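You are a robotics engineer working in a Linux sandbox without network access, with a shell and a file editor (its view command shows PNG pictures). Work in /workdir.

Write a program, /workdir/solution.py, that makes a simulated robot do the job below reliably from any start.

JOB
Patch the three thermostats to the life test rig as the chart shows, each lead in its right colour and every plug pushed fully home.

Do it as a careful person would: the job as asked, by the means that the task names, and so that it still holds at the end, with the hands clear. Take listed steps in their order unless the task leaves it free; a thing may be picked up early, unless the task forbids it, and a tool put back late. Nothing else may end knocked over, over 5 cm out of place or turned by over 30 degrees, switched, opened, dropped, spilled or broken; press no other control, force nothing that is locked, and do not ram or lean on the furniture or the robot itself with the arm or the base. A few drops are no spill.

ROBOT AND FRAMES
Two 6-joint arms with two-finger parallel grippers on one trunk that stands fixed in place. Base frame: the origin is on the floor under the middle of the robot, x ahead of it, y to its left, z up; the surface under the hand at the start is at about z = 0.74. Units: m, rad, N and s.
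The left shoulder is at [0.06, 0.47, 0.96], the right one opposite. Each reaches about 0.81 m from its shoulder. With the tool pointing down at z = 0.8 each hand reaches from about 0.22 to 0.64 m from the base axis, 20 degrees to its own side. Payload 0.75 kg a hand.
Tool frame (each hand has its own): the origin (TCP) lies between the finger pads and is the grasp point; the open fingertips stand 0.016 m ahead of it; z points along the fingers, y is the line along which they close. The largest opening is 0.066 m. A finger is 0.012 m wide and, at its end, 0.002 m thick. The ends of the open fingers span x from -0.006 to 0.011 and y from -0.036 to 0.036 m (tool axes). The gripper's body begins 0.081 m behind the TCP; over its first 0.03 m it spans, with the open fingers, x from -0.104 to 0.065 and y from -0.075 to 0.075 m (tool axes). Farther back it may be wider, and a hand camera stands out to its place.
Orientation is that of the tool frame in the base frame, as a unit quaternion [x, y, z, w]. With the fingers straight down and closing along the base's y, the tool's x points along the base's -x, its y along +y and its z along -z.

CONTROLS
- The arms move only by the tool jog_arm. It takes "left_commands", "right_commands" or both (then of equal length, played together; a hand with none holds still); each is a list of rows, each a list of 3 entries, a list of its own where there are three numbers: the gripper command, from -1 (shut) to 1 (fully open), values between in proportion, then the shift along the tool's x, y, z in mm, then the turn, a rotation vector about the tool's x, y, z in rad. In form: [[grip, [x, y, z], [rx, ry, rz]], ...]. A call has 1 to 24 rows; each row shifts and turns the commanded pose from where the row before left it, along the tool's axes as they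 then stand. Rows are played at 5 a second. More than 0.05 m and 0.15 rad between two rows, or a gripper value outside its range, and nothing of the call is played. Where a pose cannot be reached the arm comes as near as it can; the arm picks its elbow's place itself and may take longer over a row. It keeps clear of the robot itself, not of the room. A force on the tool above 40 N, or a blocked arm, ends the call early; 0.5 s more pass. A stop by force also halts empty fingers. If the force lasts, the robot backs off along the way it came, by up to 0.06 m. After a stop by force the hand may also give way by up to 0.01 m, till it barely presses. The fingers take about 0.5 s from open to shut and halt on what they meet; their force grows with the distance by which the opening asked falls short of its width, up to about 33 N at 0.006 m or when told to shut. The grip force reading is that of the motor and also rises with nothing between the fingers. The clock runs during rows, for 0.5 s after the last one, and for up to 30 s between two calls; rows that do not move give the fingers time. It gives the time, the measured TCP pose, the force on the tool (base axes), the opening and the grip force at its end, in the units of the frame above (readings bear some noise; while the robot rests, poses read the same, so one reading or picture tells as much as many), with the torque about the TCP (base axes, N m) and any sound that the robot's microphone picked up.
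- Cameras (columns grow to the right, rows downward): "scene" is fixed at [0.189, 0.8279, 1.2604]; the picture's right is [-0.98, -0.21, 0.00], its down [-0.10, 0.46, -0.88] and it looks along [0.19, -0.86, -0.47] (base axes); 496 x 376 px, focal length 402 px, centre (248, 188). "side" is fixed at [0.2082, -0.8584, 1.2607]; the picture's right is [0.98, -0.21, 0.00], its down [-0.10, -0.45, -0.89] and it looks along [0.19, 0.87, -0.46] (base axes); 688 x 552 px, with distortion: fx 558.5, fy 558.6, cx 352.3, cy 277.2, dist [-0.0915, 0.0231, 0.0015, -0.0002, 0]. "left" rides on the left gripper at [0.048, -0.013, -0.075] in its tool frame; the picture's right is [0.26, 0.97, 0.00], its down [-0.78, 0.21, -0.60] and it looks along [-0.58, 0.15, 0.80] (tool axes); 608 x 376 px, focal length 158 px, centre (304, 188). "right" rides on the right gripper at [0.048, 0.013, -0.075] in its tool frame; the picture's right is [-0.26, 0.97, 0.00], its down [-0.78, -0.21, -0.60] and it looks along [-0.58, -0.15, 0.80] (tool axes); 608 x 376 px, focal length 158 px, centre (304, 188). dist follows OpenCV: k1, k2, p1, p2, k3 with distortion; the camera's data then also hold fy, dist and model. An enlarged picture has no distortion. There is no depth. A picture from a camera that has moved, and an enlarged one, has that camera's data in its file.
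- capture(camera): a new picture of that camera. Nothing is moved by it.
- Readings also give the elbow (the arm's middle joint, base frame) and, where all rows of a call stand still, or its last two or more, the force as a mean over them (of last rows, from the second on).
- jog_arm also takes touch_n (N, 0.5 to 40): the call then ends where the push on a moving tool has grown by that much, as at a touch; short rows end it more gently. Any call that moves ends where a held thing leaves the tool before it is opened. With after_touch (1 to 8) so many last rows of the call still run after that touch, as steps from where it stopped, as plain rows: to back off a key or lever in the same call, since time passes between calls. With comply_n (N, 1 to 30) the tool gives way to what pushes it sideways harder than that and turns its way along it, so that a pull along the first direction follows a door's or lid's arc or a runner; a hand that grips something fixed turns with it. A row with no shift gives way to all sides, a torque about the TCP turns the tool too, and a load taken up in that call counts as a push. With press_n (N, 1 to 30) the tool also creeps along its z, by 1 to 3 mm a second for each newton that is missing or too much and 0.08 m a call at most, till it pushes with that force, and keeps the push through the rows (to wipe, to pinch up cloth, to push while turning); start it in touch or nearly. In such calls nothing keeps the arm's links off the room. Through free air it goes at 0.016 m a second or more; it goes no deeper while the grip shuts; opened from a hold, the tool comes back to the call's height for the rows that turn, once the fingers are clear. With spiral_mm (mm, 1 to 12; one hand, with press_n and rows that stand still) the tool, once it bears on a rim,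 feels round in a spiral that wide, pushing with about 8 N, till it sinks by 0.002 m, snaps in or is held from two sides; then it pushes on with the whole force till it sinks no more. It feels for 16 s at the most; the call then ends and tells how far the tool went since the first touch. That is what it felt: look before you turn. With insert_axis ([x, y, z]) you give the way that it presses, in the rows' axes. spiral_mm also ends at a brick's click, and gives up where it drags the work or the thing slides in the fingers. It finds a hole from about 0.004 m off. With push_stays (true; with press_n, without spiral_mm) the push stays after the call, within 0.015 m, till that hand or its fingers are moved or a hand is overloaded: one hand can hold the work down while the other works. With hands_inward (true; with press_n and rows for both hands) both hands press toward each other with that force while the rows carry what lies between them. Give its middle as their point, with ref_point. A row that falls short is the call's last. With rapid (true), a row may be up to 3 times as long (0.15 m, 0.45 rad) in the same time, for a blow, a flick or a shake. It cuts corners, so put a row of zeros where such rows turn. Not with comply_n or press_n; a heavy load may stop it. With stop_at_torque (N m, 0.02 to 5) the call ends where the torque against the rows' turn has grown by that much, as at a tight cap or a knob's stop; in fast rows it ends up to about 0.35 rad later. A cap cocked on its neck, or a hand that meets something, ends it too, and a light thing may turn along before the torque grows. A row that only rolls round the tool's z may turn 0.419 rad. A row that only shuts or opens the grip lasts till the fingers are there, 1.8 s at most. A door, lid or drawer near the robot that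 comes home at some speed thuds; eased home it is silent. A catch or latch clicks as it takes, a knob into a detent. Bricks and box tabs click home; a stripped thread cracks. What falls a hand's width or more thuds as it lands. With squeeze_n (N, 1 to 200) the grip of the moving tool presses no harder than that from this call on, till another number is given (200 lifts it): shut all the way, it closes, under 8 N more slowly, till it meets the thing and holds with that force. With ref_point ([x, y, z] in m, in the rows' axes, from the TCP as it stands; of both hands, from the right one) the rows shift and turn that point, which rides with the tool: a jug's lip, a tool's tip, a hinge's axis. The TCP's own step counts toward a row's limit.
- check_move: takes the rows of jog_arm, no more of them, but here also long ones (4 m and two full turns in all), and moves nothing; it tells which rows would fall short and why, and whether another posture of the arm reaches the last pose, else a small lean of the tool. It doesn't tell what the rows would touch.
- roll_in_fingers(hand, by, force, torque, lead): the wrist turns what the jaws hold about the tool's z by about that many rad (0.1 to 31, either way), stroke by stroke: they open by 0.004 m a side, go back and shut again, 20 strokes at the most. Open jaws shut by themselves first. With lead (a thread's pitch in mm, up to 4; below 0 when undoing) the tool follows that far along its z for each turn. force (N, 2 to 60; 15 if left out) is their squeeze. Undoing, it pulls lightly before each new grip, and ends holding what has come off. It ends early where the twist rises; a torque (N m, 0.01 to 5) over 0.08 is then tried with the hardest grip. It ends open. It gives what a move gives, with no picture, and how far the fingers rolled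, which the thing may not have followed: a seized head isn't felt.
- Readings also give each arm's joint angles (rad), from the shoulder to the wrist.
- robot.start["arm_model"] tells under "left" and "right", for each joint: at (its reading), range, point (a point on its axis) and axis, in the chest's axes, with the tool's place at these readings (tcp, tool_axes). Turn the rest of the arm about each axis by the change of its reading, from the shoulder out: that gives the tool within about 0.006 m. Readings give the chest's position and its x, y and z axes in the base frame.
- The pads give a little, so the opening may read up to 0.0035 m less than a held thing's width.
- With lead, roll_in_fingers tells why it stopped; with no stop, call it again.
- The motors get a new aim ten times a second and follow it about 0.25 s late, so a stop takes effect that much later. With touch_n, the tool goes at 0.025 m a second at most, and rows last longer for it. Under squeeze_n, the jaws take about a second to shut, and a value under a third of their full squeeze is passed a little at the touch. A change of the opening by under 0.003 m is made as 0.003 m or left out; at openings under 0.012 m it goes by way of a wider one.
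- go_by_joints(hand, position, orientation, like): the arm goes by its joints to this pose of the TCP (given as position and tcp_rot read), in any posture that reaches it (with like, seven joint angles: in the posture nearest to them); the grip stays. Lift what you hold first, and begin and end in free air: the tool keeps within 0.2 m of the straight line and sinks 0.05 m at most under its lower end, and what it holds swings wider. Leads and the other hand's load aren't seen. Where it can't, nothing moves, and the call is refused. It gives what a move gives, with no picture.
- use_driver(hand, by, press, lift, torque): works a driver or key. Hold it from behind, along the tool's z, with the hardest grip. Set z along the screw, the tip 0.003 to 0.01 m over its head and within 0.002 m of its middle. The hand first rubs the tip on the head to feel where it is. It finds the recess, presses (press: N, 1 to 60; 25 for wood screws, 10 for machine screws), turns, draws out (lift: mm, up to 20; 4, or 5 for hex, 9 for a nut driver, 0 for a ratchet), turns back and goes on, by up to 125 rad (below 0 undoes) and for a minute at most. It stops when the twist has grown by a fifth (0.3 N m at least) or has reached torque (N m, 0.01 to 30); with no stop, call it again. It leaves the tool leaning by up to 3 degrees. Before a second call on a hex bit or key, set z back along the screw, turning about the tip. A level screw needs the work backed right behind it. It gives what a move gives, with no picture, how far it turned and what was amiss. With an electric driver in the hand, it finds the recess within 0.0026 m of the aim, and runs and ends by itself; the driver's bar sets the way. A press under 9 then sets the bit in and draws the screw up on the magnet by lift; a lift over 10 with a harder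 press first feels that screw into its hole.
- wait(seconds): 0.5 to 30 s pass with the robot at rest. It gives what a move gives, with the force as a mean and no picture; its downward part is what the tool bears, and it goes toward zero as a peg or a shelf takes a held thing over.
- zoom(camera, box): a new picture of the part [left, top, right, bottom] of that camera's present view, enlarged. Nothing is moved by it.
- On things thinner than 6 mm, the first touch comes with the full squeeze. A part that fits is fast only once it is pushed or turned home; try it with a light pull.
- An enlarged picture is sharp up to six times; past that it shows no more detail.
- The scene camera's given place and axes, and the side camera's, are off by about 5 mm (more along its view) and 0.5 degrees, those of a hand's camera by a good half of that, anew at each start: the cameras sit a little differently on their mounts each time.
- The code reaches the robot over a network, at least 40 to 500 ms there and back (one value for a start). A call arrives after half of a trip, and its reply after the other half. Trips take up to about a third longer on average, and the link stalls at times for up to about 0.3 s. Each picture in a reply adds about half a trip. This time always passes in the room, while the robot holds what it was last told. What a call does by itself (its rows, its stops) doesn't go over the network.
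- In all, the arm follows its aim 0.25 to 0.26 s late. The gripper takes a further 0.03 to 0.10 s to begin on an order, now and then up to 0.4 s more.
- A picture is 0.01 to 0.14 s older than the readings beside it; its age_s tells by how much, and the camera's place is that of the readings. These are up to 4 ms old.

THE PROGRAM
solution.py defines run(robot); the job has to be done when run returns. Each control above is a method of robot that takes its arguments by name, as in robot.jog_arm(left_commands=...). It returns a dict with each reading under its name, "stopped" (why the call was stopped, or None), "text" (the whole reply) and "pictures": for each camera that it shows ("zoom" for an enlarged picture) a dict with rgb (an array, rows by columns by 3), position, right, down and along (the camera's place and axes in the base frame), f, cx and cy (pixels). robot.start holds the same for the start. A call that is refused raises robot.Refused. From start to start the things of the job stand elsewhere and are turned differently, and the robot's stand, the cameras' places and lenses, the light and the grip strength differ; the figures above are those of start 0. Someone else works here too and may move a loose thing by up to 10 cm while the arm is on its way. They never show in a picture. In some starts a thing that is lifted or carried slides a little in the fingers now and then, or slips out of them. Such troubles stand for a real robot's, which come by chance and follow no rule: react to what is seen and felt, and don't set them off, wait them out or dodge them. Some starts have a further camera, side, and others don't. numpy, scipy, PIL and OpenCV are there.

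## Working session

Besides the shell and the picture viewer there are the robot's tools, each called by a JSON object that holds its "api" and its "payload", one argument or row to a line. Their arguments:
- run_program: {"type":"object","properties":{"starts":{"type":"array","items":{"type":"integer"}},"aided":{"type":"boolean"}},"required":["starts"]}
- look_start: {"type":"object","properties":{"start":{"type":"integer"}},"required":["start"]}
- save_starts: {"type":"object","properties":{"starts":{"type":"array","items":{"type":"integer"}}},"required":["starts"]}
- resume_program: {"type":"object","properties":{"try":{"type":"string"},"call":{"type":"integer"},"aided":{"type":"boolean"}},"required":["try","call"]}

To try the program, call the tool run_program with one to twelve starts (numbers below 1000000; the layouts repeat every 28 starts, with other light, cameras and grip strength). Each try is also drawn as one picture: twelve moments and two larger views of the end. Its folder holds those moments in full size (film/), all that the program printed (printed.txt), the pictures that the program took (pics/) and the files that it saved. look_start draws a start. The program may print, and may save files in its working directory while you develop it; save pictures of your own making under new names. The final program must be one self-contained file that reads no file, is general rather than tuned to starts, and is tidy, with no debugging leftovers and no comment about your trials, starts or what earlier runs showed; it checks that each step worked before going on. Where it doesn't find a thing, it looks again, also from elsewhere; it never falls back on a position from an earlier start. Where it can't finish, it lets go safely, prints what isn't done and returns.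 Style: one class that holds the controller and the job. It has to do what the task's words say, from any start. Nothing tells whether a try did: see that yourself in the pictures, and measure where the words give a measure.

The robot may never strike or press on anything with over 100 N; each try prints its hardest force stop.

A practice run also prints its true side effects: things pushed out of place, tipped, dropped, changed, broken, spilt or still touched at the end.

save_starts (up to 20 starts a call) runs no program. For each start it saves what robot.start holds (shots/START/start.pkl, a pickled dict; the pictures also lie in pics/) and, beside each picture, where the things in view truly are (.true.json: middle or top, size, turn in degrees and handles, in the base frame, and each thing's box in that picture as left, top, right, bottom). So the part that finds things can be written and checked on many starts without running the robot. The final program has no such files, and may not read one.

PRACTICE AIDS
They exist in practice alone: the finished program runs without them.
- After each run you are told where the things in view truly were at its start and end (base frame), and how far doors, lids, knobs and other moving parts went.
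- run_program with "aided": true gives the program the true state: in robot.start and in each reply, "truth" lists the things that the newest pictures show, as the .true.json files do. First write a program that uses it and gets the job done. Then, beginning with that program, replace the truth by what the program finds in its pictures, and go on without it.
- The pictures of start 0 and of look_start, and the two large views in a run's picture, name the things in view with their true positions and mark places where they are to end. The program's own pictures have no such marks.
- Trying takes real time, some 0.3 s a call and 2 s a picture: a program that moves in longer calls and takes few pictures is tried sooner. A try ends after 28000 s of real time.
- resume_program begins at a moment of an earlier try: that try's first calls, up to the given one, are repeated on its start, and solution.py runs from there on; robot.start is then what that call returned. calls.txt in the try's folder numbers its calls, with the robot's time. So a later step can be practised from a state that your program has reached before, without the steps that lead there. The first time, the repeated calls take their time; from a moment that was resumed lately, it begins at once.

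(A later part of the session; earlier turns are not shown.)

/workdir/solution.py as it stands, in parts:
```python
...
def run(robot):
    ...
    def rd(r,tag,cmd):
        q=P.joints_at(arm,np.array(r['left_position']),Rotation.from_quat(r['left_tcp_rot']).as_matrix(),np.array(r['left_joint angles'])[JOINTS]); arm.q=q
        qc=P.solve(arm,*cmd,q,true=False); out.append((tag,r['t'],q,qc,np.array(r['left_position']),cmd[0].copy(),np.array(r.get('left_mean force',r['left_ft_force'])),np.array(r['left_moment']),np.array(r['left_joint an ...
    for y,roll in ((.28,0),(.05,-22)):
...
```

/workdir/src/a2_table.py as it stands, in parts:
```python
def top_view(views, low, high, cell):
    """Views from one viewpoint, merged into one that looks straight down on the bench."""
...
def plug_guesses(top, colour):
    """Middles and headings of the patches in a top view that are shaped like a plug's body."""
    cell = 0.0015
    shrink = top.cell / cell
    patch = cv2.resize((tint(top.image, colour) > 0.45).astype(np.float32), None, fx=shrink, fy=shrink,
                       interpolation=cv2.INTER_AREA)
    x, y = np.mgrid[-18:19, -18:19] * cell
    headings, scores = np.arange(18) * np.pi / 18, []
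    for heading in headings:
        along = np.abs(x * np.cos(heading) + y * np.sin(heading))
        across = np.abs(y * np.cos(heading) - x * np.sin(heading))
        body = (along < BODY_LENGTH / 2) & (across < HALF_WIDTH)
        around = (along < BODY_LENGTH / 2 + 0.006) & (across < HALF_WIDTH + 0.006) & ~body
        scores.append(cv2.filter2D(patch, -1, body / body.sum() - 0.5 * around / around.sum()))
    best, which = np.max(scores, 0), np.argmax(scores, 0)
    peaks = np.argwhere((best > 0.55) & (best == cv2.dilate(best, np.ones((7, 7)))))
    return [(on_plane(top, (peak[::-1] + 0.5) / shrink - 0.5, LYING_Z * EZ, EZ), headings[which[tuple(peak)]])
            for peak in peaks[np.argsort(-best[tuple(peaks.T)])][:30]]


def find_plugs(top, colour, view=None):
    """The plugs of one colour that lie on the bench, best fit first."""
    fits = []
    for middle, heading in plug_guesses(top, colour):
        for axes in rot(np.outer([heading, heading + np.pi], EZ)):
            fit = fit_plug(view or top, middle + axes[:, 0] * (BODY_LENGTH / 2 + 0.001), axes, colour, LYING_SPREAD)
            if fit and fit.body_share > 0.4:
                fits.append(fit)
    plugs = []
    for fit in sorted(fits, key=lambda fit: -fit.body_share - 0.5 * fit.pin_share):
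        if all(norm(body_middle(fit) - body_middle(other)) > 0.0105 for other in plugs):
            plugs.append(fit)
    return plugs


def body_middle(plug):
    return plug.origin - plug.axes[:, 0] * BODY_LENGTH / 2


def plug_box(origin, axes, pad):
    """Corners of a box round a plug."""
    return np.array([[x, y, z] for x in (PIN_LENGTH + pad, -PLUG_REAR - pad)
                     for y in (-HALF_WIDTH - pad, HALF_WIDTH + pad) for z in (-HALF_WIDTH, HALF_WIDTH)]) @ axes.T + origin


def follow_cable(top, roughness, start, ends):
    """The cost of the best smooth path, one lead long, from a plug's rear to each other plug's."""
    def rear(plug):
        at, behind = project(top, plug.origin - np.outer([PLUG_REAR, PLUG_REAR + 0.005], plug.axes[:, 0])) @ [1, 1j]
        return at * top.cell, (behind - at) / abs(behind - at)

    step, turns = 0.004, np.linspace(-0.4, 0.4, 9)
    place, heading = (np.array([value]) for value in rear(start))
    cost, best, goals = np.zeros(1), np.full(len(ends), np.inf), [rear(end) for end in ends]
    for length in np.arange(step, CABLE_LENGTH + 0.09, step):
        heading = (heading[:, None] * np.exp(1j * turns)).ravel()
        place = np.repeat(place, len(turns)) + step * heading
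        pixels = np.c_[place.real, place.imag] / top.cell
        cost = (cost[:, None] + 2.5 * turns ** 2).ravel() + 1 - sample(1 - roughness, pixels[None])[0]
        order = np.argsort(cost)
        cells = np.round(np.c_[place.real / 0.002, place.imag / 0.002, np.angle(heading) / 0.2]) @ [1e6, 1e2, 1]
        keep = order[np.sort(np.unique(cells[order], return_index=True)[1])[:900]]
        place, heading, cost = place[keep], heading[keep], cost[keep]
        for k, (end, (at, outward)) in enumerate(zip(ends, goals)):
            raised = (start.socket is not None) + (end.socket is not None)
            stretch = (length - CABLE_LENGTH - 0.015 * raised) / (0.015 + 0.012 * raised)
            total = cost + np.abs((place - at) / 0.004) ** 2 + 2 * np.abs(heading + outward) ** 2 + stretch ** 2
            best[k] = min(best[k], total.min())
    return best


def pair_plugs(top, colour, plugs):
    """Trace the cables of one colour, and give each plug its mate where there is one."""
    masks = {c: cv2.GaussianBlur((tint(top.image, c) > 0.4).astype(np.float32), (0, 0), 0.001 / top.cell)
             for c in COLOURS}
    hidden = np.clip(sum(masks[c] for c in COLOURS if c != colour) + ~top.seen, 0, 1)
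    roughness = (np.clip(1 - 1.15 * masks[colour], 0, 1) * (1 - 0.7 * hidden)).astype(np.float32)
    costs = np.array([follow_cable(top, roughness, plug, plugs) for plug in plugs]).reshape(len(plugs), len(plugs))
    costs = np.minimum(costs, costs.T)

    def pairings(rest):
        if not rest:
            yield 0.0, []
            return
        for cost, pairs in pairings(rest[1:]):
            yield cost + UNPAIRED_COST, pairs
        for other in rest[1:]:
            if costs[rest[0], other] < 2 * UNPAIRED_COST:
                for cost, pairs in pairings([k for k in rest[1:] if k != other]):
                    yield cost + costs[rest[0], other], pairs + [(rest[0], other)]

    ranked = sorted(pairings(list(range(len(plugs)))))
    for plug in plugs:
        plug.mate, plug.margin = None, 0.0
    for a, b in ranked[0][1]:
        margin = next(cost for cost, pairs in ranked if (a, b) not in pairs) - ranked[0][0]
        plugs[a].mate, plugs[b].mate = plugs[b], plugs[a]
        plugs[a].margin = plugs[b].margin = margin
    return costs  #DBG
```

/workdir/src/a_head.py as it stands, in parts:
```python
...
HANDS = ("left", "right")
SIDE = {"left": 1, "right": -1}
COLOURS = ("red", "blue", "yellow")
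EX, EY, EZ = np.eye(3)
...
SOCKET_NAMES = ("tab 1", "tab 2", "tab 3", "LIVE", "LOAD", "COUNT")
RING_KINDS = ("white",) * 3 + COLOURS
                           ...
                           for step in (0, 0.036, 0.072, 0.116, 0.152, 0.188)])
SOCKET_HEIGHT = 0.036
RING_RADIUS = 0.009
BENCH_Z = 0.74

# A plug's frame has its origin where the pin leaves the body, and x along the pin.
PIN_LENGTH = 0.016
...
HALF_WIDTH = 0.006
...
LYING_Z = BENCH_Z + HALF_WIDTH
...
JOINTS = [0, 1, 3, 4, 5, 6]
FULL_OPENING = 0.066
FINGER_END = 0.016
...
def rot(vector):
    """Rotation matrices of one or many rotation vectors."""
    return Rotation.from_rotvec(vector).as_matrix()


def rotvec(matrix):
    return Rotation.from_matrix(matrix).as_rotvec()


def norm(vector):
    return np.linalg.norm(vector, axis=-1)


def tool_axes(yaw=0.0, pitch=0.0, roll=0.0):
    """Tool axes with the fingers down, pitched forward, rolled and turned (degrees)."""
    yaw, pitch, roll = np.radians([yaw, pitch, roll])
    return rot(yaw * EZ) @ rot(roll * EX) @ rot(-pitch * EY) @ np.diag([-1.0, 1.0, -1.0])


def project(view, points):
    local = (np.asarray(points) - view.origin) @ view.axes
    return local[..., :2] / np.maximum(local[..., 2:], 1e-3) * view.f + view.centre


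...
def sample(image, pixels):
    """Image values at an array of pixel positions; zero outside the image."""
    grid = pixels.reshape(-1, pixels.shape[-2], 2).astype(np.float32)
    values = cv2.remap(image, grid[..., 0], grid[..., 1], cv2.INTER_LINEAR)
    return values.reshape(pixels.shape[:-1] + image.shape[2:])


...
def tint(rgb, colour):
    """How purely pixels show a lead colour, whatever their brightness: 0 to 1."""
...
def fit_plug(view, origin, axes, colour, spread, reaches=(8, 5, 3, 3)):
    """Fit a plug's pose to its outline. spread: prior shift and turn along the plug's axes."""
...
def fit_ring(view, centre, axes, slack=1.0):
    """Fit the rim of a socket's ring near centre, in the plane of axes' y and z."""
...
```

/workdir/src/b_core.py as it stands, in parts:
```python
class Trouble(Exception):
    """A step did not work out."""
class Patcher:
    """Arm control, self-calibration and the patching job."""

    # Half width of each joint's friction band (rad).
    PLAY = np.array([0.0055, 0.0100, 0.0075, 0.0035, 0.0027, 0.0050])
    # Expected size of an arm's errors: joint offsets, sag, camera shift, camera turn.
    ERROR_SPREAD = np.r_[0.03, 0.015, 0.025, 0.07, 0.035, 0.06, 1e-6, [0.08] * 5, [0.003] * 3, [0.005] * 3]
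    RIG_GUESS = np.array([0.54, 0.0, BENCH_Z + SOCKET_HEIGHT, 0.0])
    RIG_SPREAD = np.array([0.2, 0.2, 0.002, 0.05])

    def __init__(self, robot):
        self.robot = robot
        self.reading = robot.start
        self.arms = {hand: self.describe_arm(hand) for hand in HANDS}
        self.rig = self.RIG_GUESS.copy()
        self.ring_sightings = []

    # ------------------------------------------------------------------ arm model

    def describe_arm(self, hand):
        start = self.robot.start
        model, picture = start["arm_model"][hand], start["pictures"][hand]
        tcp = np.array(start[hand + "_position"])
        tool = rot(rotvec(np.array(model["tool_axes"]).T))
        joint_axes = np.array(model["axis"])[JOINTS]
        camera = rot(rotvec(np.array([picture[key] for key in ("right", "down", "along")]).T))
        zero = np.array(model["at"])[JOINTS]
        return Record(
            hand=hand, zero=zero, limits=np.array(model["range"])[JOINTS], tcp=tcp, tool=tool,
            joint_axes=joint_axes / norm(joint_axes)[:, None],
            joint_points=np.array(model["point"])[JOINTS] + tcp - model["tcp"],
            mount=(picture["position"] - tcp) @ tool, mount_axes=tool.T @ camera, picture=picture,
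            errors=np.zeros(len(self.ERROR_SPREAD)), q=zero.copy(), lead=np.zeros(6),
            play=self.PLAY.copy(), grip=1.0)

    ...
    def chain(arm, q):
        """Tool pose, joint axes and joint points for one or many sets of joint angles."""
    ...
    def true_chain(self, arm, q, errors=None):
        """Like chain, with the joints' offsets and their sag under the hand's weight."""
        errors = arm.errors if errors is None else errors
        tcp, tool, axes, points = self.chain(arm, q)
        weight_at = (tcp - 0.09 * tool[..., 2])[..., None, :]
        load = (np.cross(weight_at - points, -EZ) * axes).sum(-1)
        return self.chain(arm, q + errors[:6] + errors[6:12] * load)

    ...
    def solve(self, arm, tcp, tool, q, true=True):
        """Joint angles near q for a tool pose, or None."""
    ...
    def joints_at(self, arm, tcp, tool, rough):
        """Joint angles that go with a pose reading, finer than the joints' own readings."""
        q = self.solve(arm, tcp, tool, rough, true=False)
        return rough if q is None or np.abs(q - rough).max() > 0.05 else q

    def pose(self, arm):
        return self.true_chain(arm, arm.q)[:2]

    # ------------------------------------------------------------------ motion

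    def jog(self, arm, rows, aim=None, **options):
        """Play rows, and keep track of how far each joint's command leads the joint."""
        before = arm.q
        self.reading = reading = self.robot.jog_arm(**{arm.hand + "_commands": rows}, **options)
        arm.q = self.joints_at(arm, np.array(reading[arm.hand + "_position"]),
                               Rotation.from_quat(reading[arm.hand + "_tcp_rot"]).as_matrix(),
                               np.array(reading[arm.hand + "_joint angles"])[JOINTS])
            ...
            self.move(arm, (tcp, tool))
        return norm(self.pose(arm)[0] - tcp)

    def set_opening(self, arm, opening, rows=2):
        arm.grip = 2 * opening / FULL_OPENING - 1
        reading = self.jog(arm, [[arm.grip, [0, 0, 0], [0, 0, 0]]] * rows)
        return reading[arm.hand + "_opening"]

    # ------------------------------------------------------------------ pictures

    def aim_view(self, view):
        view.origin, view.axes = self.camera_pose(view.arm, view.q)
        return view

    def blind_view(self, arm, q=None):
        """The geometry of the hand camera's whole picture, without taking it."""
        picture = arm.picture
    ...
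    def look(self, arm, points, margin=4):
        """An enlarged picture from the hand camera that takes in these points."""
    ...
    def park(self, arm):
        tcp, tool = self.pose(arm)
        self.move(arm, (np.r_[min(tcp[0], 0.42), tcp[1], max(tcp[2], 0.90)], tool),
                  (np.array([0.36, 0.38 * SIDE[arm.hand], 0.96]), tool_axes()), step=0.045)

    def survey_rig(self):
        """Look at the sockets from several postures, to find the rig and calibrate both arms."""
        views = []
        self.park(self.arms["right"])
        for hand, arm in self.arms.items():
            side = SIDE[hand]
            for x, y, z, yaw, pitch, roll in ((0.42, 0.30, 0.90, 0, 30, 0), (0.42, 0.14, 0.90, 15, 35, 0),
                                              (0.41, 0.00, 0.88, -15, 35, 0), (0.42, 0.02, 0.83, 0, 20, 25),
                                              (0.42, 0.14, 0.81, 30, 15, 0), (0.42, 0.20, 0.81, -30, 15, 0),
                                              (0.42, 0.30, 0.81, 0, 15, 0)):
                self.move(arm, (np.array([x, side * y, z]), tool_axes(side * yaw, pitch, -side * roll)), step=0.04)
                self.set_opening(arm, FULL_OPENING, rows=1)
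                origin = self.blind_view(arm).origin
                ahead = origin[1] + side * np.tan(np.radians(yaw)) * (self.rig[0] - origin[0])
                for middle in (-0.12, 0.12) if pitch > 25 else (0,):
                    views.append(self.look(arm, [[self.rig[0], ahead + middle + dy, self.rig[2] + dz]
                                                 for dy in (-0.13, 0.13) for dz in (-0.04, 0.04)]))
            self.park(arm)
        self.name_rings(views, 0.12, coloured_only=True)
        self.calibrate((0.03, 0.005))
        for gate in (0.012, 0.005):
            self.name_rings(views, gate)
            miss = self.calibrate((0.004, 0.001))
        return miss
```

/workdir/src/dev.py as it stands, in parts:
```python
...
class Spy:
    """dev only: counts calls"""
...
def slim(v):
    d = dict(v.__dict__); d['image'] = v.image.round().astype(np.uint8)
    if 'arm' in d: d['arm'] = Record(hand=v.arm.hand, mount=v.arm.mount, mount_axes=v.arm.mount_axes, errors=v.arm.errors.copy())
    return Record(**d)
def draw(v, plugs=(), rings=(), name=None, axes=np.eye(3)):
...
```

```bash
cd /workdir; python3 - <<'E'
s=open('/workdir/src/a_head.py').read()
s=s.replace('''SOCKET_HEIGHT = 0.036
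''','''SOCKET_HEIGHT = 0.036
# The patch chart: for each station, the rig terminals of tabs 1, 2 and 3. A lead has its terminal's colour.
CHART = (("LIVE", "LOAD", "COUNT"), ("LIVE", "COUNT", "LOAD"), ("LOAD", "LIVE", "COUNT"))
''')
s=s.replace('''def project(view''','''def heading(plug):
    """The direction of a plug's pin on the bench (degrees)."""
    return np.degrees(np.arctan2(plug.axes[1, 0], plug.axes[0, 0]))


def project(view''')
open('/workdir/src/a_head.py','w').write(s)
s=open('/workdir/src/a2_table.py').read()
s=s.replace('headings, scores =','angles, scores =').replace('for heading in headings:','for angle in angles:').replace('np.cos(heading)','np.cos(angle)').replace('np.sin(heading)','np.sin(angle)').replace('headings[which','angles[which')
s=s.replace('for middle, heading in','for middle, angle in').replace('[heading, heading + np.pi]','[angle, angle + np.pi]')
a=s.index('def follow_cable'); b=s.index('def pair_plugs')
s=s[:a]+s[a:b].replace('heading','course')+s[b:]
open('/workdir/src/a2_table.py','w').write(s)

s=open('/workdir/src/b_core.py').read()
s=s.replace('''    PLAY = np.array([0.0055, 0.0100, 0.0075, 0.0035, 0.0027, 0.0050])
''','''    PLAY = np.array([0.0060, 0.0105, 0.0075, 0.0025, 0.0020, 0.0040])
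    STIFFNESS = np.array([80.0, 140.0, 150.0, 60.0, 60.0, 30.0])
''')
s=s.replace('''        self.ring_sightings = []

    # ---''','''        self.ring_sightings = []
        self.seated = {}
        self.connections = [
            Record(station=station, colour=RING_KINDS[SOCKET_NAMES.index(terminal)],
                   sockets=(6 * station + tab, 6 * station + SOCKET_NAMES.index(terminal)))
            for station, terminals in enumerate(CHART) for tab, terminal in enumerate(terminals)]

    # ---''',1)
s=s.replace("play=self.PLAY.copy(), grip=1.0)","grip=1.0, parked=False, held=None, jaw_middle=None, touches=[])")
a=s.index('    # ------------------------------------------------------------------ motion'); b=s.index('    # ------------------------------------------------------------------ pictures')
s=s[:a]+'''    def reach(self, arm, tcp, tool):
        """Joint angles for a tool pose in the arm's usual posture, or None."""
        offset = tcp - arm.joint_points[0]
        waist = np.arctan2(offset[1], offset[0]) * arm.joint_axes[0, 2]
        yaw = np.arctan2(-tool[0, 1], tool[1, 1])
        twist = arm.zero[5] - arm.zero[0] + waist + yaw * arm.joint_axes[5, 2]
        return self.solve(arm, tcp, tool, [waist, 0.6, 1.4, 0.0, 0.8, (twist + np.pi) % (2 * np.pi) - np.pi])

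    def comfort(self, arm, tcp, tool):
        """1 for a pose well away from joint limits and singular postures, below 0 for a bad one."""
        q = self.reach(arm, tcp, tool)
        if q is None:
            return -5.0
        return min((q[4] - 0.25) / 0.25, (arm.limits[1, 1] - 0.02 - q[1]) / 0.12, (q[2] - 0.45) / 0.3,
                   (2.85 - abs(q[5])) / 0.3, (1.9 - abs(q[3])) / 0.5, 1.0)

    # ------------------------------------------------------------------ motion

    def jog(self, arm, rows, aim=None):
        """Play rows, and keep track of how far each joint's command leads the joint."""
        aim = arm.q + arm.lead if aim is None else aim
        self.reading = reading = self.robot.jog_arm(**{arm.hand + "_commands": rows})
        arm.q = self.joints_at(arm, np.array(reading[arm.hand + "_position"]),
                               Rotation.from_quat(reading[arm.hand + "_tcp_rot"]).as_matrix(),
                               np.array(reading[arm.hand + "_joint angles"])[JOINTS])
        arm.lead = np.zeros(6) if "now the measured one" in reading["text"] else aim - arm.q
        arm.parked = False
        return reading

    def rows_through(self, arm, aims, step, rest):
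        """Rows that lead the commanded pose in straight lines through these joint angles."""
        rows = []
        at, turned = self.chain(arm, arm.q + arm.lead)[:2]
        for aim in aims:
            tcp, tool = self.chain(arm, aim)[:2]
            turn = rotvec(turned.T @ tool)
            count = int(max(norm(tcp - at) / step, norm(turn) / 0.12)) + 1
            for k in range(count):
                shift = (tcp - at) @ turned @ rot(turn * k / count) / count
                rows.append([arm.grip, (1000 * shift).tolist(), (turn / count).tolist()])
            at, turned = tcp, tool
        return rows + [[arm.grip, [0, 0, 0], [0, 0, 0]]] * rest

    def move(self, arm, *poses, step=0.03, rest=1):
        """Go through true tool poses in free air, allowing for the joints' friction."""
        aims = [arm.q]
        for tcp, tool in poses:
            goal = self.reach(arm, tcp, tool)
            if goal is None:
                raise Trouble(f"the {arm.hand} arm cannot reach {np.round(tcp, 3)}")
            aims.append(goal)
        travel, before = aims[-1] - aims[-2], arm.q
        moving = np.abs(travel) > 0.0015
        aims[-1] = aims[-1] + np.where(moving, np.sign(travel) * self.PLAY, arm.lead * (len(poses) == 1))
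        rows = self.rows_through(arm, aims[1:], step, rest)
        for first in range(0, len(rows), 24):
            stopped = self.jog(arm, rows[first:first + 24], aims[-1])["stopped"]
            if stopped:
                arm.lead = np.clip(arm.lead, -self.PLAY, self.PLAY)
                raise Trouble(stopped)
        miss = norm(self.pose(arm)[0] - poses[-1][0])
        if miss < 0.012:
            slid = (np.abs(arm.q - before) > 0.004) & (np.abs(travel) > 0.004)
            arm.lead = np.where(slid, np.sign(travel) * self.PLAY, np.clip(arm.lead, -self.PLAY, self.PLAY))
        return miss

    def steer(self, arm, goal, load=0.0, step=0.006):
        """A short move by joints that may end in touch; joints that are not to move keep their command."""
        travel = goal - arm.q
        aim = goal + np.where(np.abs(travel) > 0.0005, np.sign(travel) * self.PLAY, arm.lead) + load
        return self.jog(arm, self.rows_through(arm, [aim], step, rest=2), aim)

    def fine_goal(self, arm, point, target, tool, weights, wrist_only=False):
        """Joint angles that bring a point of the tool to a nearby target.

        The large joints stick and jump on very short steps, so those are left to the wrist.
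        """
        tcp, turned, axes, points = self.true_chain(arm, arm.q)
        at = tcp + turned @ point
        weights = np.r_[weights, 0.02, 0.02, 0.02]
        slope = np.vstack([np.cross(axes, at - points).T, axes.T]) * weights[:, None]
        miss = np.r_[target - at, rotvec(tool @ turned.T)] * weights
        free = np.array([not wrist_only] * 3 + [True] * 3)
        for _ in range(3):
            travel = np.linalg.solve((slope * free).T @ (slope * free) + 1e-4 * np.eye(6), (slope * free).T @ miss)
            free[:3] &= np.abs(travel[:3]) > 0.004
        return arm.q + travel * free

    def set_opening(self, arm, opening):
        arm.grip = 2 * opening / FULL_OPENING - 1
        return self.jog(arm, [[arm.grip, [0, 0, 0], [0, 0, 0]]])[arm.hand + "_opening"]

'''+s[b:]
s=s.replace("self.set_opening(arm, FULL_OPENING, rows=1)\n                origin","origin").replace("-side * roll)), step=0.04)","-side * roll)), step=0.04, rest=2)")
s=s.replace('''(np.array([0.36, 0.38 * SIDE[arm.hand], 0.96]), tool_axes()), step=0.045)
''','''(np.array([0.36, 0.38 * SIDE[arm.hand], 0.96]), tool_axes()), step=0.045)
        arm.parked = True

    def use(self, hand):
        """The arm of this hand, with the other one out of its way."""
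        for other in self.arms.values():
            if other.hand != hand and not other.parked:
                self.park(other)
        return self.arms[hand]
''')
open('/workdir/src/b_core.py','w').write(s)
E
cat > src/c_job.py <<'E'

    # ------------------------------------------------------------------ the leads

    def bench_z(self):
        return self.rig[2] - SOCKET_HEIGHT

    def clearance(self, point):
        """How far a point lies in front of the rig."""
        return (self.rig[:3] - point) @ self.rig_axes()[:, 0]

    def scan(self, arm, x, y):
        """Look down on the bench from one viewpoint, and find the plugs and which belong together."""
        eye, views = np.array([x, y, 1.04]), []
        tcp, tool = self.pose(arm)
        poses = [(np.r_[min(tcp[0], 0.44), tcp[1], 0.89], tool)] if tcp[2] < 0.87 else []
        first, last = np.degrees(np.arctan2([0.19 - x, self.rig[0] + 0.03 - x], eye[2] - BENCH_Z))
        for pitch in np.linspace(last - 20, first + 9, 3):
            tool = tool_axes(0, pitch)
            self.move(arm, *poses, (eye - tool @ arm.mount, tool), step=0.045, rest=2)
            views.append(self.look(arm, [eye + [np.tan(np.radians(pitch + tilt)), across, -1]
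                                         for tilt in (-12, 21) for across in (-0.85, 0.85)]))
            poses = []
        top = top_view(views, (0.15, y - 0.3), (self.rig[0] + 0.002, y + 0.3), 0.0008)
        plugs = []
        for colour in COLOURS:
            seated = [plug for plug in self.seated.values() if plug.colour == colour and abs(plug.origin[1] - y) < 0.28]
            free = [plug for plug in find_plugs(top, colour) if plug.body_share + 0.5 * plug.pin_share > 0.75]
            pair_plugs(top, colour, seated + free[:8])
            plugs += free
        self.dbg_scan(views, top, plugs)  #DBG
        return Record(top=top, plugs=plugs)

    def grip_pose(self, origin, yaw, grip):
        """The tool pose that holds a plug lying with this origin and heading, the fingertips on the bench."""
        tool = tool_axes(yaw, grip.pitch, grip.roll)
        pitch, roll = np.radians([grip.pitch, grip.roll])
        height = FINGER_END * np.cos(pitch) + HALF_WIDTH * (abs(np.sin(pitch)) + abs(np.sin(roll)))
        middle = np.r_[origin[:2], self.bench_z() + HALF_WIDTH] - rot(np.radians(yaw) * EZ)[:, 0] * grip.back
        return middle + tool[:, 2] * (height - HALF_WIDTH) / tool[2, 2], tool

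    def socket_pose(self, socket, pitch, roll):
        tool = self.rig_axes() @ tool_axes(0, pitch, roll)
        return self.sockets()[socket] - 0.018 * self.rig_axes()[:, 0] - 0.012 * tool[:, 2], tool

    def best_roll(self, arm, socket, pitch):
        """The score and the roll of the best posture for plugging into a socket."""
        return max((self.comfort(arm, *self.socket_pose(socket, pitch, -SIDE[arm.hand] * roll)) - 0.012 * roll,
                    -SIDE[arm.hand] * roll) for roll in (0, 10, 20, 28, 35))

    def plan_grip(self, plug, socket):
        """The best arm and grip for taking a plug straight to a socket, or None."""
        options = []
        for hand, arm in self.arms.items():
            if min(SIDE[hand] * plug.origin[1], SIDE[hand] * self.sockets()[socket][1]) < -0.1:
                continue
            for pitch in (10, 16, 22, 28):
                score = self.best_roll(arm, socket, pitch)[0] - 0.02 * abs(pitch - 17)
                grip = Record(hand=hand, pitch=pitch, roll=0, back=0.018)
                ease = self.comfort(arm, *self.grip_pose(plug.origin, heading(plug), grip))
                if min(score + 0.3, ease) > 0.1:
                    options.append((score + ease, grip))
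        return max(options, key=lambda option: option[0])[1] if options else None

    def plan_shift(self, scene, plug, socket=None):
        """An arm, a grip and a clear spot to lay a plug down, where it can be taken to the socket."""
        grips = [Record(hand=hand, pitch=pitch, roll=-SIDE[hand] * roll, back=0.018)
                 for hand in HANDS if SIDE[hand] * plug.origin[1] > -0.1
                 for pitch in (16, 0, 30, -15, 42) for roll in (0, 12)]
        for grip in grips:
            grip.score = (self.comfort(self.arms[grip.hand], *self.grip_pose(plug.origin, heading(plug), grip))
                          - 0.015 * abs(grip.pitch - 16) - 0.04 * abs(grip.roll))
        grips = sorted((grip for grip in grips if grip.score > -1), key=lambda grip: -grip.score)[:3]
        top = scene.top
        clutter = sum(tint(top.image, colour) > 0.4 for colour in COLOURS) + ~top.seen
        clutter = cv2.blur(clutter.astype(np.float32), (int(0.04 / top.cell), int(0.07 / top.cell)))
        aim = plug.origin[1] if socket is None else self.sockets()[socket][1]
        spots = np.array([[x, y, LYING_Z] for x in np.arange(0.37, self.rig[0] - 0.06, 0.015)
                          for y in plug.origin[1] + np.arange(-0.2, 0.201, 0.01)])
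        costs = (1 - sample(1 - clutter, project(top, spots - [0.012, 0, 0])[None])[0]
                 + 0.3 * norm(spots - plug.origin) + 0.2 * np.abs(spots[:, 1] - aim))
        if plug.mate and plug.mate.socket is not None:
            costs += 10 * np.clip(norm(spots - plug.mate.origin) - 0.2, 0, None)
        for spot in spots[np.argsort(costs)]:
            if norm(spot - plug.origin) < 0.025:
                continue
            takers = [hand for hand in HANDS if socket is None or SIDE[hand] * aim > -0.02]
            if all(SIDE[hand] * spot[1] < -0.03 for hand in takers):
                continue
            for grip in grips:
                if (SIDE[grip.hand] * spot[1] > -0.06
                        and self.comfort(self.arms[grip.hand], *self.grip_pose(spot, 0, grip)) > 0.1
                        and (socket is None or self.plan_grip(Record(origin=spot, axes=np.eye(3)), socket))):
                    return grip, spot
        raise Trouble("there is no place to lay the plug down")

    def refit(self, arm, plug, margin=0.008, reaches=(20, 12, 8, 5, 3, 3)):
        """Look closely at a plug on the bench, and make sure that it is still there."""
        view = self.look(arm, plug_box(plug.origin, plug.axes, margin))
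        fit = fit_plug(view, plug.origin, plug.axes, plug.colour, (0.004, 0.004, 0.002, 0.08, 0.06, 0.15), reaches)
        self.dbg_view("near", view, [fit])  #DBG
        if not fit or fit.body_share < 0.4 or norm(fit.origin - plug.origin) > 0.009:
            raise Trouble("the plug is not where it was")
        return fit

    def see_held(self, arm, also=()):
        """Look at the plug in the fingers and update its pose there. Gives the view."""
        held = arm.held
        tcp, tool = self.pose(arm)
        view = self.look(arm, np.vstack([plug_box(tcp + tool @ held.origin, tool @ held.axes, 0.005), *also]))
        tcp, tool = self.pose(arm)
        origin, axes = tcp + tool @ held.origin, tool @ held.axes
        fits = []
        for ahead, down in ((0, 0), (0.006, 0), (-0.006, 0), (0, 0.004), (0.012, 0), (0.006, 0.004), (-0.012, 0)):
            fit = fit_plug(view, origin + axes @ [ahead, 0, -down], axes, held.colour,
                           (0.003, 0.001, 0.002, 0.03, 0.1, 0.03), (14, 9, 6, 4, 3))
            fits += [fit] if fit else []
            if fit and fit.body_share > 0.55:
                break
        fit = max(fits, key=lambda fit: fit.body_share, default=None)
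        self.dbg_view("held", view, [fit])  #DBG
        if not fit or fit.body_share < 0.35:
            raise Trouble("the plug does not sit well in the fingers")
        held.origin, held.axes = (fit.origin - tcp) @ tool, tool.T @ fit.axes
        return view

    def touch_bench(self, arm, tcp, tool):
        """Lower the fingertips till they rest lightly on the bench. Gives how much too high they stand."""
        usual = np.median(arm.touches) if arm.touches else 0.0
        self.move(arm, (tcp + (usual + 0.001) * EZ, tool), step=0.008)
        for _ in range(5):
            height = self.pose(arm)[0][2]
            lower = np.r_[tcp[:2], height - 0.0025]
            self.steer(arm, self.fine_goal(arm, np.zeros(3), lower, tool, (0.3, 0.3, 1)))
            if height - self.pose(arm)[0][2] < 0.0009:
                break
        self.ease(arm)
        return self.pose(arm)[0][2] - tcp[2] - usual

    def ease(self, arm):
        """Take the load off the hand, and leave it where it is."""
        aim = arm.q + np.clip(arm.lead, -0.5 * self.PLAY, 0.5 * self.PLAY)
        self.jog(arm, self.rows_through(arm, [aim], 0.012, rest=0), aim)

    def pick(self, plug, grip):
        """Take a plug off the bench. The fingers come down shut, so that no cable gets between them."""
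        arm = self.use(grip.hand)
        arm.grip = -0.97

        def above(height):
            tcp, tool = self.grip_pose(plug.origin, heading(plug), grip)
            return tcp - (arm.jaw_middle or 0.0) * tool[:, 1] + height * EZ, tool

        self.move(arm, above(0.11), above(0.06), step=0.04, rest=2)
        plug = self.refit(arm, plug)
        self.move(arm, above(0.035))
        self.move(arm, above(0.016), step=0.012, rest=2)
        self.set_opening(arm, 0.026 if arm.jaw_middle is None else 0.020)
        plug = self.refit(arm, plug, 0.006, (12, 8, 5, 3))
        tcp, tool = above(0.015)
        if abs((tcp - self.pose(arm)[0]) @ tool[:, 1]) > 0.001:
            self.steer(arm, self.fine_goal(arm, FINGER_END * EZ, tcp + FINGER_END * tool[:, 2], tool, (1, 1, 0.3)))
        too_high = self.touch_bench(arm, *above(0))
        self.say("touch %.1f" % (too_high * 1e3), (self.pose(arm)[0] - above(0)[0]) * 1e3)  #DBG
        if too_high > 0.007:
            raise Trouble("a finger stands on something beside the plug")
        tcp, tool = self.pose(arm)
        arm.held = Record(colour=plug.colour, origin=(plug.origin - tcp) @ tool, axes=tool.T @ plug.axes,
                          grip=grip, home=(tcp, tool))
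        arm.held.origin[1] = arm.jaw_middle or arm.held.origin[1]
        arm.held.axes = tool_axes(0, grip.pitch).T
        opening = self.set_opening(arm, 0)
        self.say("opening", opening)  #DBG
        if not 0.009 < opening < 0.0128:
            raise Trouble("the fingers did not close on the plug alone")
        arm.touches.append(tcp[2] - above(0)[0][2])
        self.move(arm, (tcp + 0.025 * EZ - 0.004 * plug.axes[:, 0], tool), step=0.015)
        self.see_held(arm)
        if arm.jaw_middle is None:
            arm.jaw_middle = arm.held.origin[1]
        return arm

    def holding(self, arm, origin, axes):
        """The tool pose that puts the held plug at this pose."""
        tool = axes @ arm.held.axes.T
        return origin - tool @ arm.held.origin, tool

    def carry(self, arm, tcp, tool):
        """Carry the held plug over the other leads and down to a tool pose."""
        start, turned = self.pose(arm)
        height = self.bench_z() + 0.082
        start = start - self.rig_axes()[:, 0] * max(0.05 - self.clearance(start), 0)
        for pose in ((np.r_[start[:2], height], turned), (np.r_[tcp[:2], height], tool), (tcp, tool)):
            miss = self.move(arm, pose, step=0.02)
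            self.say("carry miss %.1f" % (miss * 1e3), self.reading[arm.hand + "_ft_force"])  #DBG
            if miss > 0.012 and self.move(arm, pose) > 0.012:
                raise Trouble("the lead has caught on something")

    def lay_down(self, arm, tcp, tool):
        self.move(arm, (tcp + 0.003 * EZ, tool), step=0.015)
        self.let_go(arm)

    def let_go(self, arm):
        arm.held = None
        self.set_opening(arm, 0.021)
        tcp, tool = self.pose(arm)
        self.move(arm, (tcp + 0.03 * (EZ - tool[:, 2]), tool), step=0.02, rest=0)

    def shift(self, scene, plug, socket=None):
        grip, spot = self.plan_shift(scene, plug, socket)
        self.say("shift to", spot * 1e3, grip)  #DBG
        arm = self.pick(plug, grip)
        tcp, tool = self.grip_pose(spot, 0, grip)
        self.carry(arm, tcp + 0.03 * EZ, tool)
        self.lay_down(arm, tcp + np.median(arm.touches) * EZ, tool)

    # ------------------------------------------------------------------ plugging in

    def insert(self, arm, socket):
        """Bring the held plug to a socket, guide its pin in and push it home."""
        held, rig_axes, mouth = arm.held, self.rig_axes(), self.sockets()[socket]
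        inward = rig_axes[:, 0]
        pitch = np.degrees(np.arcsin(held.axes[2, 0]))
        axes = rig_axes @ rot(np.radians(self.best_roll(arm, socket, pitch)[1]) * EX)

        def before(gap):
            return self.holding(arm, mouth - (gap + PIN_LENGTH) * inward, axes)

        def pin_tip():
            return held.origin + PIN_LENGTH * held.axes[:, 0]

        def offset():
            tcp, tool = self.pose(arm)
            return (tcp + tool @ pin_tip() - mouth) @ rig_axes

        def guide(depth, across=(0, 0), wrist_only=False):
            target = mouth + rig_axes @ np.r_[depth, across]
            self.steer(arm, self.fine_goal(arm, pin_tip(), target, axes @ held.axes.T, (0.15, 1, 1), wrist_only))
            self.say("  guide", depth, wrist_only, offset() * 1e3, self.reading[arm.hand + "_ft_force"])  #DBG

        self.carry(arm, *before(0.026))
        self.move(arm, before(0.017), step=0.01, rest=2)
        view = self.see_held(arm, [mouth + rig_axes @ [0, y, z] for y in (-0.012, 0.012) for z in (-0.012, 0.012)])
        ring = fit_ring(view, mouth, rig_axes, slack=0.05)
        self.dbg_ring(view, ring, mouth, socket)  #DBG
        if ring and ring.share > 0.35 and ring.kind == RING_KINDS[socket % 6]:
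            mouth = ring.centre
        for gap in (0.009, 0.002):
            self.move(arm, before(gap), step=0.008, rest=2)
            self.say("  gap", gap, offset() * 1e3)  #DBG
        if norm(offset()[1:]) > 0.0004:
            guide(offset()[0], wrist_only=True)
        for across in ((0, 0), (0, 0), (0, 0), (0, 0.001), (0, -0.001), (0.001, 0), (-0.001, 0), (0, 0)):
            guide(0.004, across)
            if offset()[0] > 0.002:
                break
        else:
            self.move(arm, before(0.02))
            raise Trouble("the pin does not find the socket")
        goal = self.solve(arm, *self.holding(arm, mouth, axes), arm.q)
        tcp, tool, joint_axes, points = self.true_chain(arm, goal)
        give = np.cross(joint_axes, mouth - points) @ inward / self.STIFFNESS
        snapped = False
        for force in (0, 7, 14, 20, 26, 31):
            reading = self.steer(arm, goal, force * give, step=0.005)
            self.dbg_push(arm, force, offset(), goal)  #DBG
            snapped = "snap" in reading["text"]
            if snapped or reading["stopped"]:
                break
        self.ease(arm)
        self.dbg_after(arm, mouth)  #DBG
        self.let_go(arm)
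        self.seated[socket] = Record(colour=held.colour, origin=mouth, axes=axes, socket=socket, home=snapped)

    # ------------------------------------------------------------------ the job

    def in_the_way(self, scene, socket, but):
        """Free plugs that a plug in this socket would cover."""
        return [plug for plug in scene.plugs if plug is not but and self.clearance(body_middle(plug)) < 0.06
                and abs(body_middle(plug)[1] - self.sockets()[socket][1]) < 0.025]

    def next_plug(self, scene, station, patience):
        """The plug to handle next at a station, and its socket."""
        open_links = [link for link in self.connections
                      if link.station == station and not all(socket in self.seated for socket in link.sockets)]
        for link in open_links:
            for done, socket in (link.sockets, link.sockets[::-1]):
                if done in self.seated:
                    mate = self.seated[done].mate
                    if not mate or mate.socket is not None:
                        raise Trouble("the other end of the lead is not to be seen")
                    return mate, socket
        options = []
        for link in open_links:
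            ys = self.sockets()[list(link.sockets), 1]
            leads = [(plug, plug.mate) for plug in scene.plugs if plug.colour == link.colour and plug.mate
                     and plug.mate.socket is None and body_middle(plug)[1] > body_middle(plug.mate)[1]]
            outward = 0.1 * (1 - station)
            lead = min(leads, key=lambda lead: abs(lead[0].origin[1] + lead[1].origin[1] - ys.sum() - 2 * outward),
                       default=None)
            if lead:
                travel = (ys.sum() - lead[0].origin[1] - lead[1].origin[1]) / 2
                if abs(travel) < 0.16 + 0.05 * patience:
                    first = int(travel < 0)
                    options.append((min(self.clearance(body_middle(plug)) for plug in lead),
                                    lead[first], link.sockets[first]))
        if not options:
            raise Trouble("no lead of the right colour is to be seen")
        return min(options, key=lambda option: option[0])[1:]

    def recover(self):
        """Lay down what the fingers hold, and draw the hands up."""
        for arm in self.arms.values():
            try:
                if arm.held:
                    tcp, tool = arm.held.home
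                    if norm(self.pose(arm)[0] - tcp) > 0.04:
                        self.carry(arm, tcp + 0.03 * EZ, tool)
                    self.lay_down(arm, tcp, tool)
            except Trouble:
                self.let_go(arm)

    def patch_station(self, station):
        sockets = range(6 * station, 6 * station + 6)
        middle = self.sockets()[sockets, 1].mean()
        hand, troubles = "left" if middle > -0.1 else "right", 0
        for _ in range(24):
            if all(socket in self.seated for socket in sockets):
                break
            try:
                y = middle + (0, 0.06, -0.06)[troubles % 3]
                hand = hand if SIDE[hand] * y > -0.06 else HANDS[y < 0]
                scene = self.scan(self.use(hand), 0.30, y)
                plug, socket = self.next_plug(scene, station, troubles)
                blockers = self.in_the_way(scene, socket, plug)
                grip = self.plan_grip(plug, socket)
                self.say("== socket", socket, plug.colour, plug.origin * 1e3, round(heading(plug)), grip, len(blockers))  #DBG
                if blockers:
                    self.shift(scene, blockers[0])
                elif grip:
                    hand = grip.hand
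                    self.insert(self.pick(plug, grip), socket)
                else:
                    self.shift(scene, plug, socket)
                troubles = 0
            except Trouble as trouble:
                self.say("TROUBLE", trouble)  #DBG
                troubles += 1
                self.recover()
                if troubles > 5:
                    break

    def do_job(self):
        self.survey_rig()
        self.dbg_point("survey")  #DBG
        for station in (0, 2, 1):
            self.patch_station(station)
            self.dbg_point("station%d" % station)  #DBG
        for arm in self.arms.values():
            self.park(arm)
E
cat > src/z_dev.py <<'E'

class Dev(Patcher):
    out = None; k = 0; pushes = []
    def say(s, *a):
        if Dev.out is None: Dev.out = open('log.txt', 'w')
        a = [' '.join(f'{k}={v:.3g}' if not isinstance(v, str) else v for k, v in x.__dict__.items()) if isinstance(x, Record) else x for x in a]
        print('%3d' % s.robot.n, *a, file=Dev.out, flush=True)
    def dbg_point(s, name):
        d = {k: v for k, v in s.__dict__.items() if k != 'robot'}
        pickle.dump((s.robot.n, d), open(f'cp_{name}.pkl', 'wb')); s.say('checkpoint', name)
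    def dbg_scan(s, views, top, plugs):
        s.dbg_point('%03d' % s.robot.n)
        im = draw(top, plugs)
        for p in plugs + list(s.seated.values()):
            m = getattr(p, 'mate', None)
            if m: cv2.line(im, *[tuple(int(x) for x in project(top, e.origin - .038 * e.axes[:, 0])) for e in (p, m)], (255, 0, 255), 1)
        cv2.imwrite('d%03d_top.jpg' % s.robot.n, im)
        pickle.dump(([slim(v) for v in views], slim(top), s.seated, s.rig), open('d%03d_top.pkl' % s.robot.n, 'wb'))
        s.say('scan', ' '.join('%s%.0f/%.0f%s' % (p.colour[0], p.origin[0] * 1e3, p.origin[1] * 1e3, '' if getattr(p, 'mate', None) and p.margin > 6 else '?') for p in sorted(plugs, key=lambda p: -p.origin[1])))
    def dbg_view(s, tag, view, fits):
        draw(view, fits, name='d%03d_%s.jpg' % (s.robot.n, tag)); f = fits[0]; arm = view.arm; tcp, tool = s.pose(arm)
        pickle.dump((slim(view), f, tcp, tool, arm.held), open('d%03d_%s.pkl' % (s.robot.n, tag), 'wb'))
        if f is None: s.say(tag, None); return
        s.say(tag, (f.origin if tag == 'near' else (f.origin - tcp) @ tool) * 1e3, np.degrees(rotvec(f.axes if tag == 'near' else tool_axes(0, arm.held.grip.pitch) @ tool.T @ f.axes)), '%.2f %.2f' % (f.body_share, f.pin_share))
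    def dbg_ring(s, view, ring, mouth, socket):
        s.say('ring', *([(ring.centre - mouth) * 1e3, '%.2f' % ring.share, ring.kind] if ring else [None]))
    def dbg_push(s, arm, force, off, goal):
        r = s.reading; F = np.array(r.get(arm.hand + '_mean force', r[arm.hand + '_ft_force'])); tool = s.pose(arm)[1]
        s.say('  push', force, off * 1e3, F, np.degrees(rotvec(tool @ s.true_chain(arm, goal)[1].T)), 'SNAP' if 'snap' in r['text'] else '', (r['stopped'] or '')[:90])
        Dev.pushes.append((arm.hand, force, arm.q.copy(), arm.lead.copy(), F, np.array(r[arm.hand + '_moment']), off, 'snap' in r['text'], r['stopped'], s.true_chain(arm, arm.q)))
        pickle.dump(Dev.pushes, open('pushes.pkl', 'wb'))
    def dbg_after(s, arm, mouth):
        try: s.see_held(arm)
        except Trouble: pass
        tcp, tool = s.pose(arm); s.say('  shoulder', (tcp + tool @ arm.held.origin - mouth) * 1e3, s.reading[arm.hand + '_ft_force'])

def run(robot):
    P = Dev(Spy(robot)); t0 = time.time()
    try: P.do_job()
    finally:
        L = open('log.txt').read()
        print('seated', len(P.seated), 'snapped', sum(p.home for p in P.seated.values()), 'troubles', L.count('TROUBLE'), 'shifts', L.count('shift to'), 'real %.0f s' % (time.time() - t0))
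E
cat > build.sh <<'E'
#!/bin/bash
cd /workdir; cat src/a_head.py src/a2_table.py src/b_core.py src/c_job.py src/dev.py src/z_dev.py $1 > solution.py; python3 -c "import solution"
E
chmod +x build.sh; ./build.sh; cat > tmp/r2.py <<'E'
import sys,pickle; sys.path[:0]=['.','tmp']
from solution import *
class R: start=pickle.load(open('shots/8/start.pkl','rb'))
P=Patcher(R); P.rig=np.array([.565,.05,.776,0])
for h,a in P.arms.items():
    print(a.joint_axes[[0,5]],a.zero)
    for yaw in (0,60,-60,120,-120): print(yaw,P.reach(a,np.array([.42,.2*SIDE[h],.76]),tool_axes(yaw,16)))
t0=time.time()
for s,y in ((0,.4),(5,.2),(8,.1),(11,.1),(8,-.05),(17,-.3)): print(P.plan_grip(Record(origin=np.array([.46,y,.746]),axes=np.eye(3)),s))
print(time.time()-t0)
E
python3 tmp/r2.py
```

```text
[[ 0.00  0.00 -1.00]
 [ 0.01 -0.01  1.00]] [0.88 0.17 1.32 0.00 1.67 0.88]
0 [ 0.73  0.57  1.86 -0.37  0.53  1.03]
60 [ 0.76  0.69  1.62 -0.34  0.93  2.03]
-60 [ 0.59  0.56  1.90  0.28  0.45 -0.70]
120 [ 0.69  0.80  1.39 -0.10  1.21  2.83]
-120 [ 0.52  0.66  1.68  0.38  0.84 -1.83]
[[ 0.00  0.00  1.00]
 [-0.01 -0.02 -1.00]] [0.91 0.30 1.23 0.00 1.63 0.91]
0 [ 0.72  0.57  1.86 -0.37  0.53  1.03]
60 [ 0.59  0.56  1.89  0.28  0.45 -0.70]
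-60 [ 0.76  0.69  1.61 -0.34  0.93  2.03]
120 [ 0.52  0.66  1.68  0.38  0.84 -1.83]
-120 [ 0.69  0.80  1.39 -0.10  1.21  2.83]
namespace(hand='left', pitch=10, roll=0, back=0.018)
namespace(hand='left', pitch=16, roll=0, back=0.018)
namespace(hand='left', pitch=22, roll=0, back=0.018)
namespace(hand='left', pitch=22, roll=0, back=0.018)
None
namespace(hand='right', pitch=10, roll=0, back=0.018)
0.8211750984191895
```

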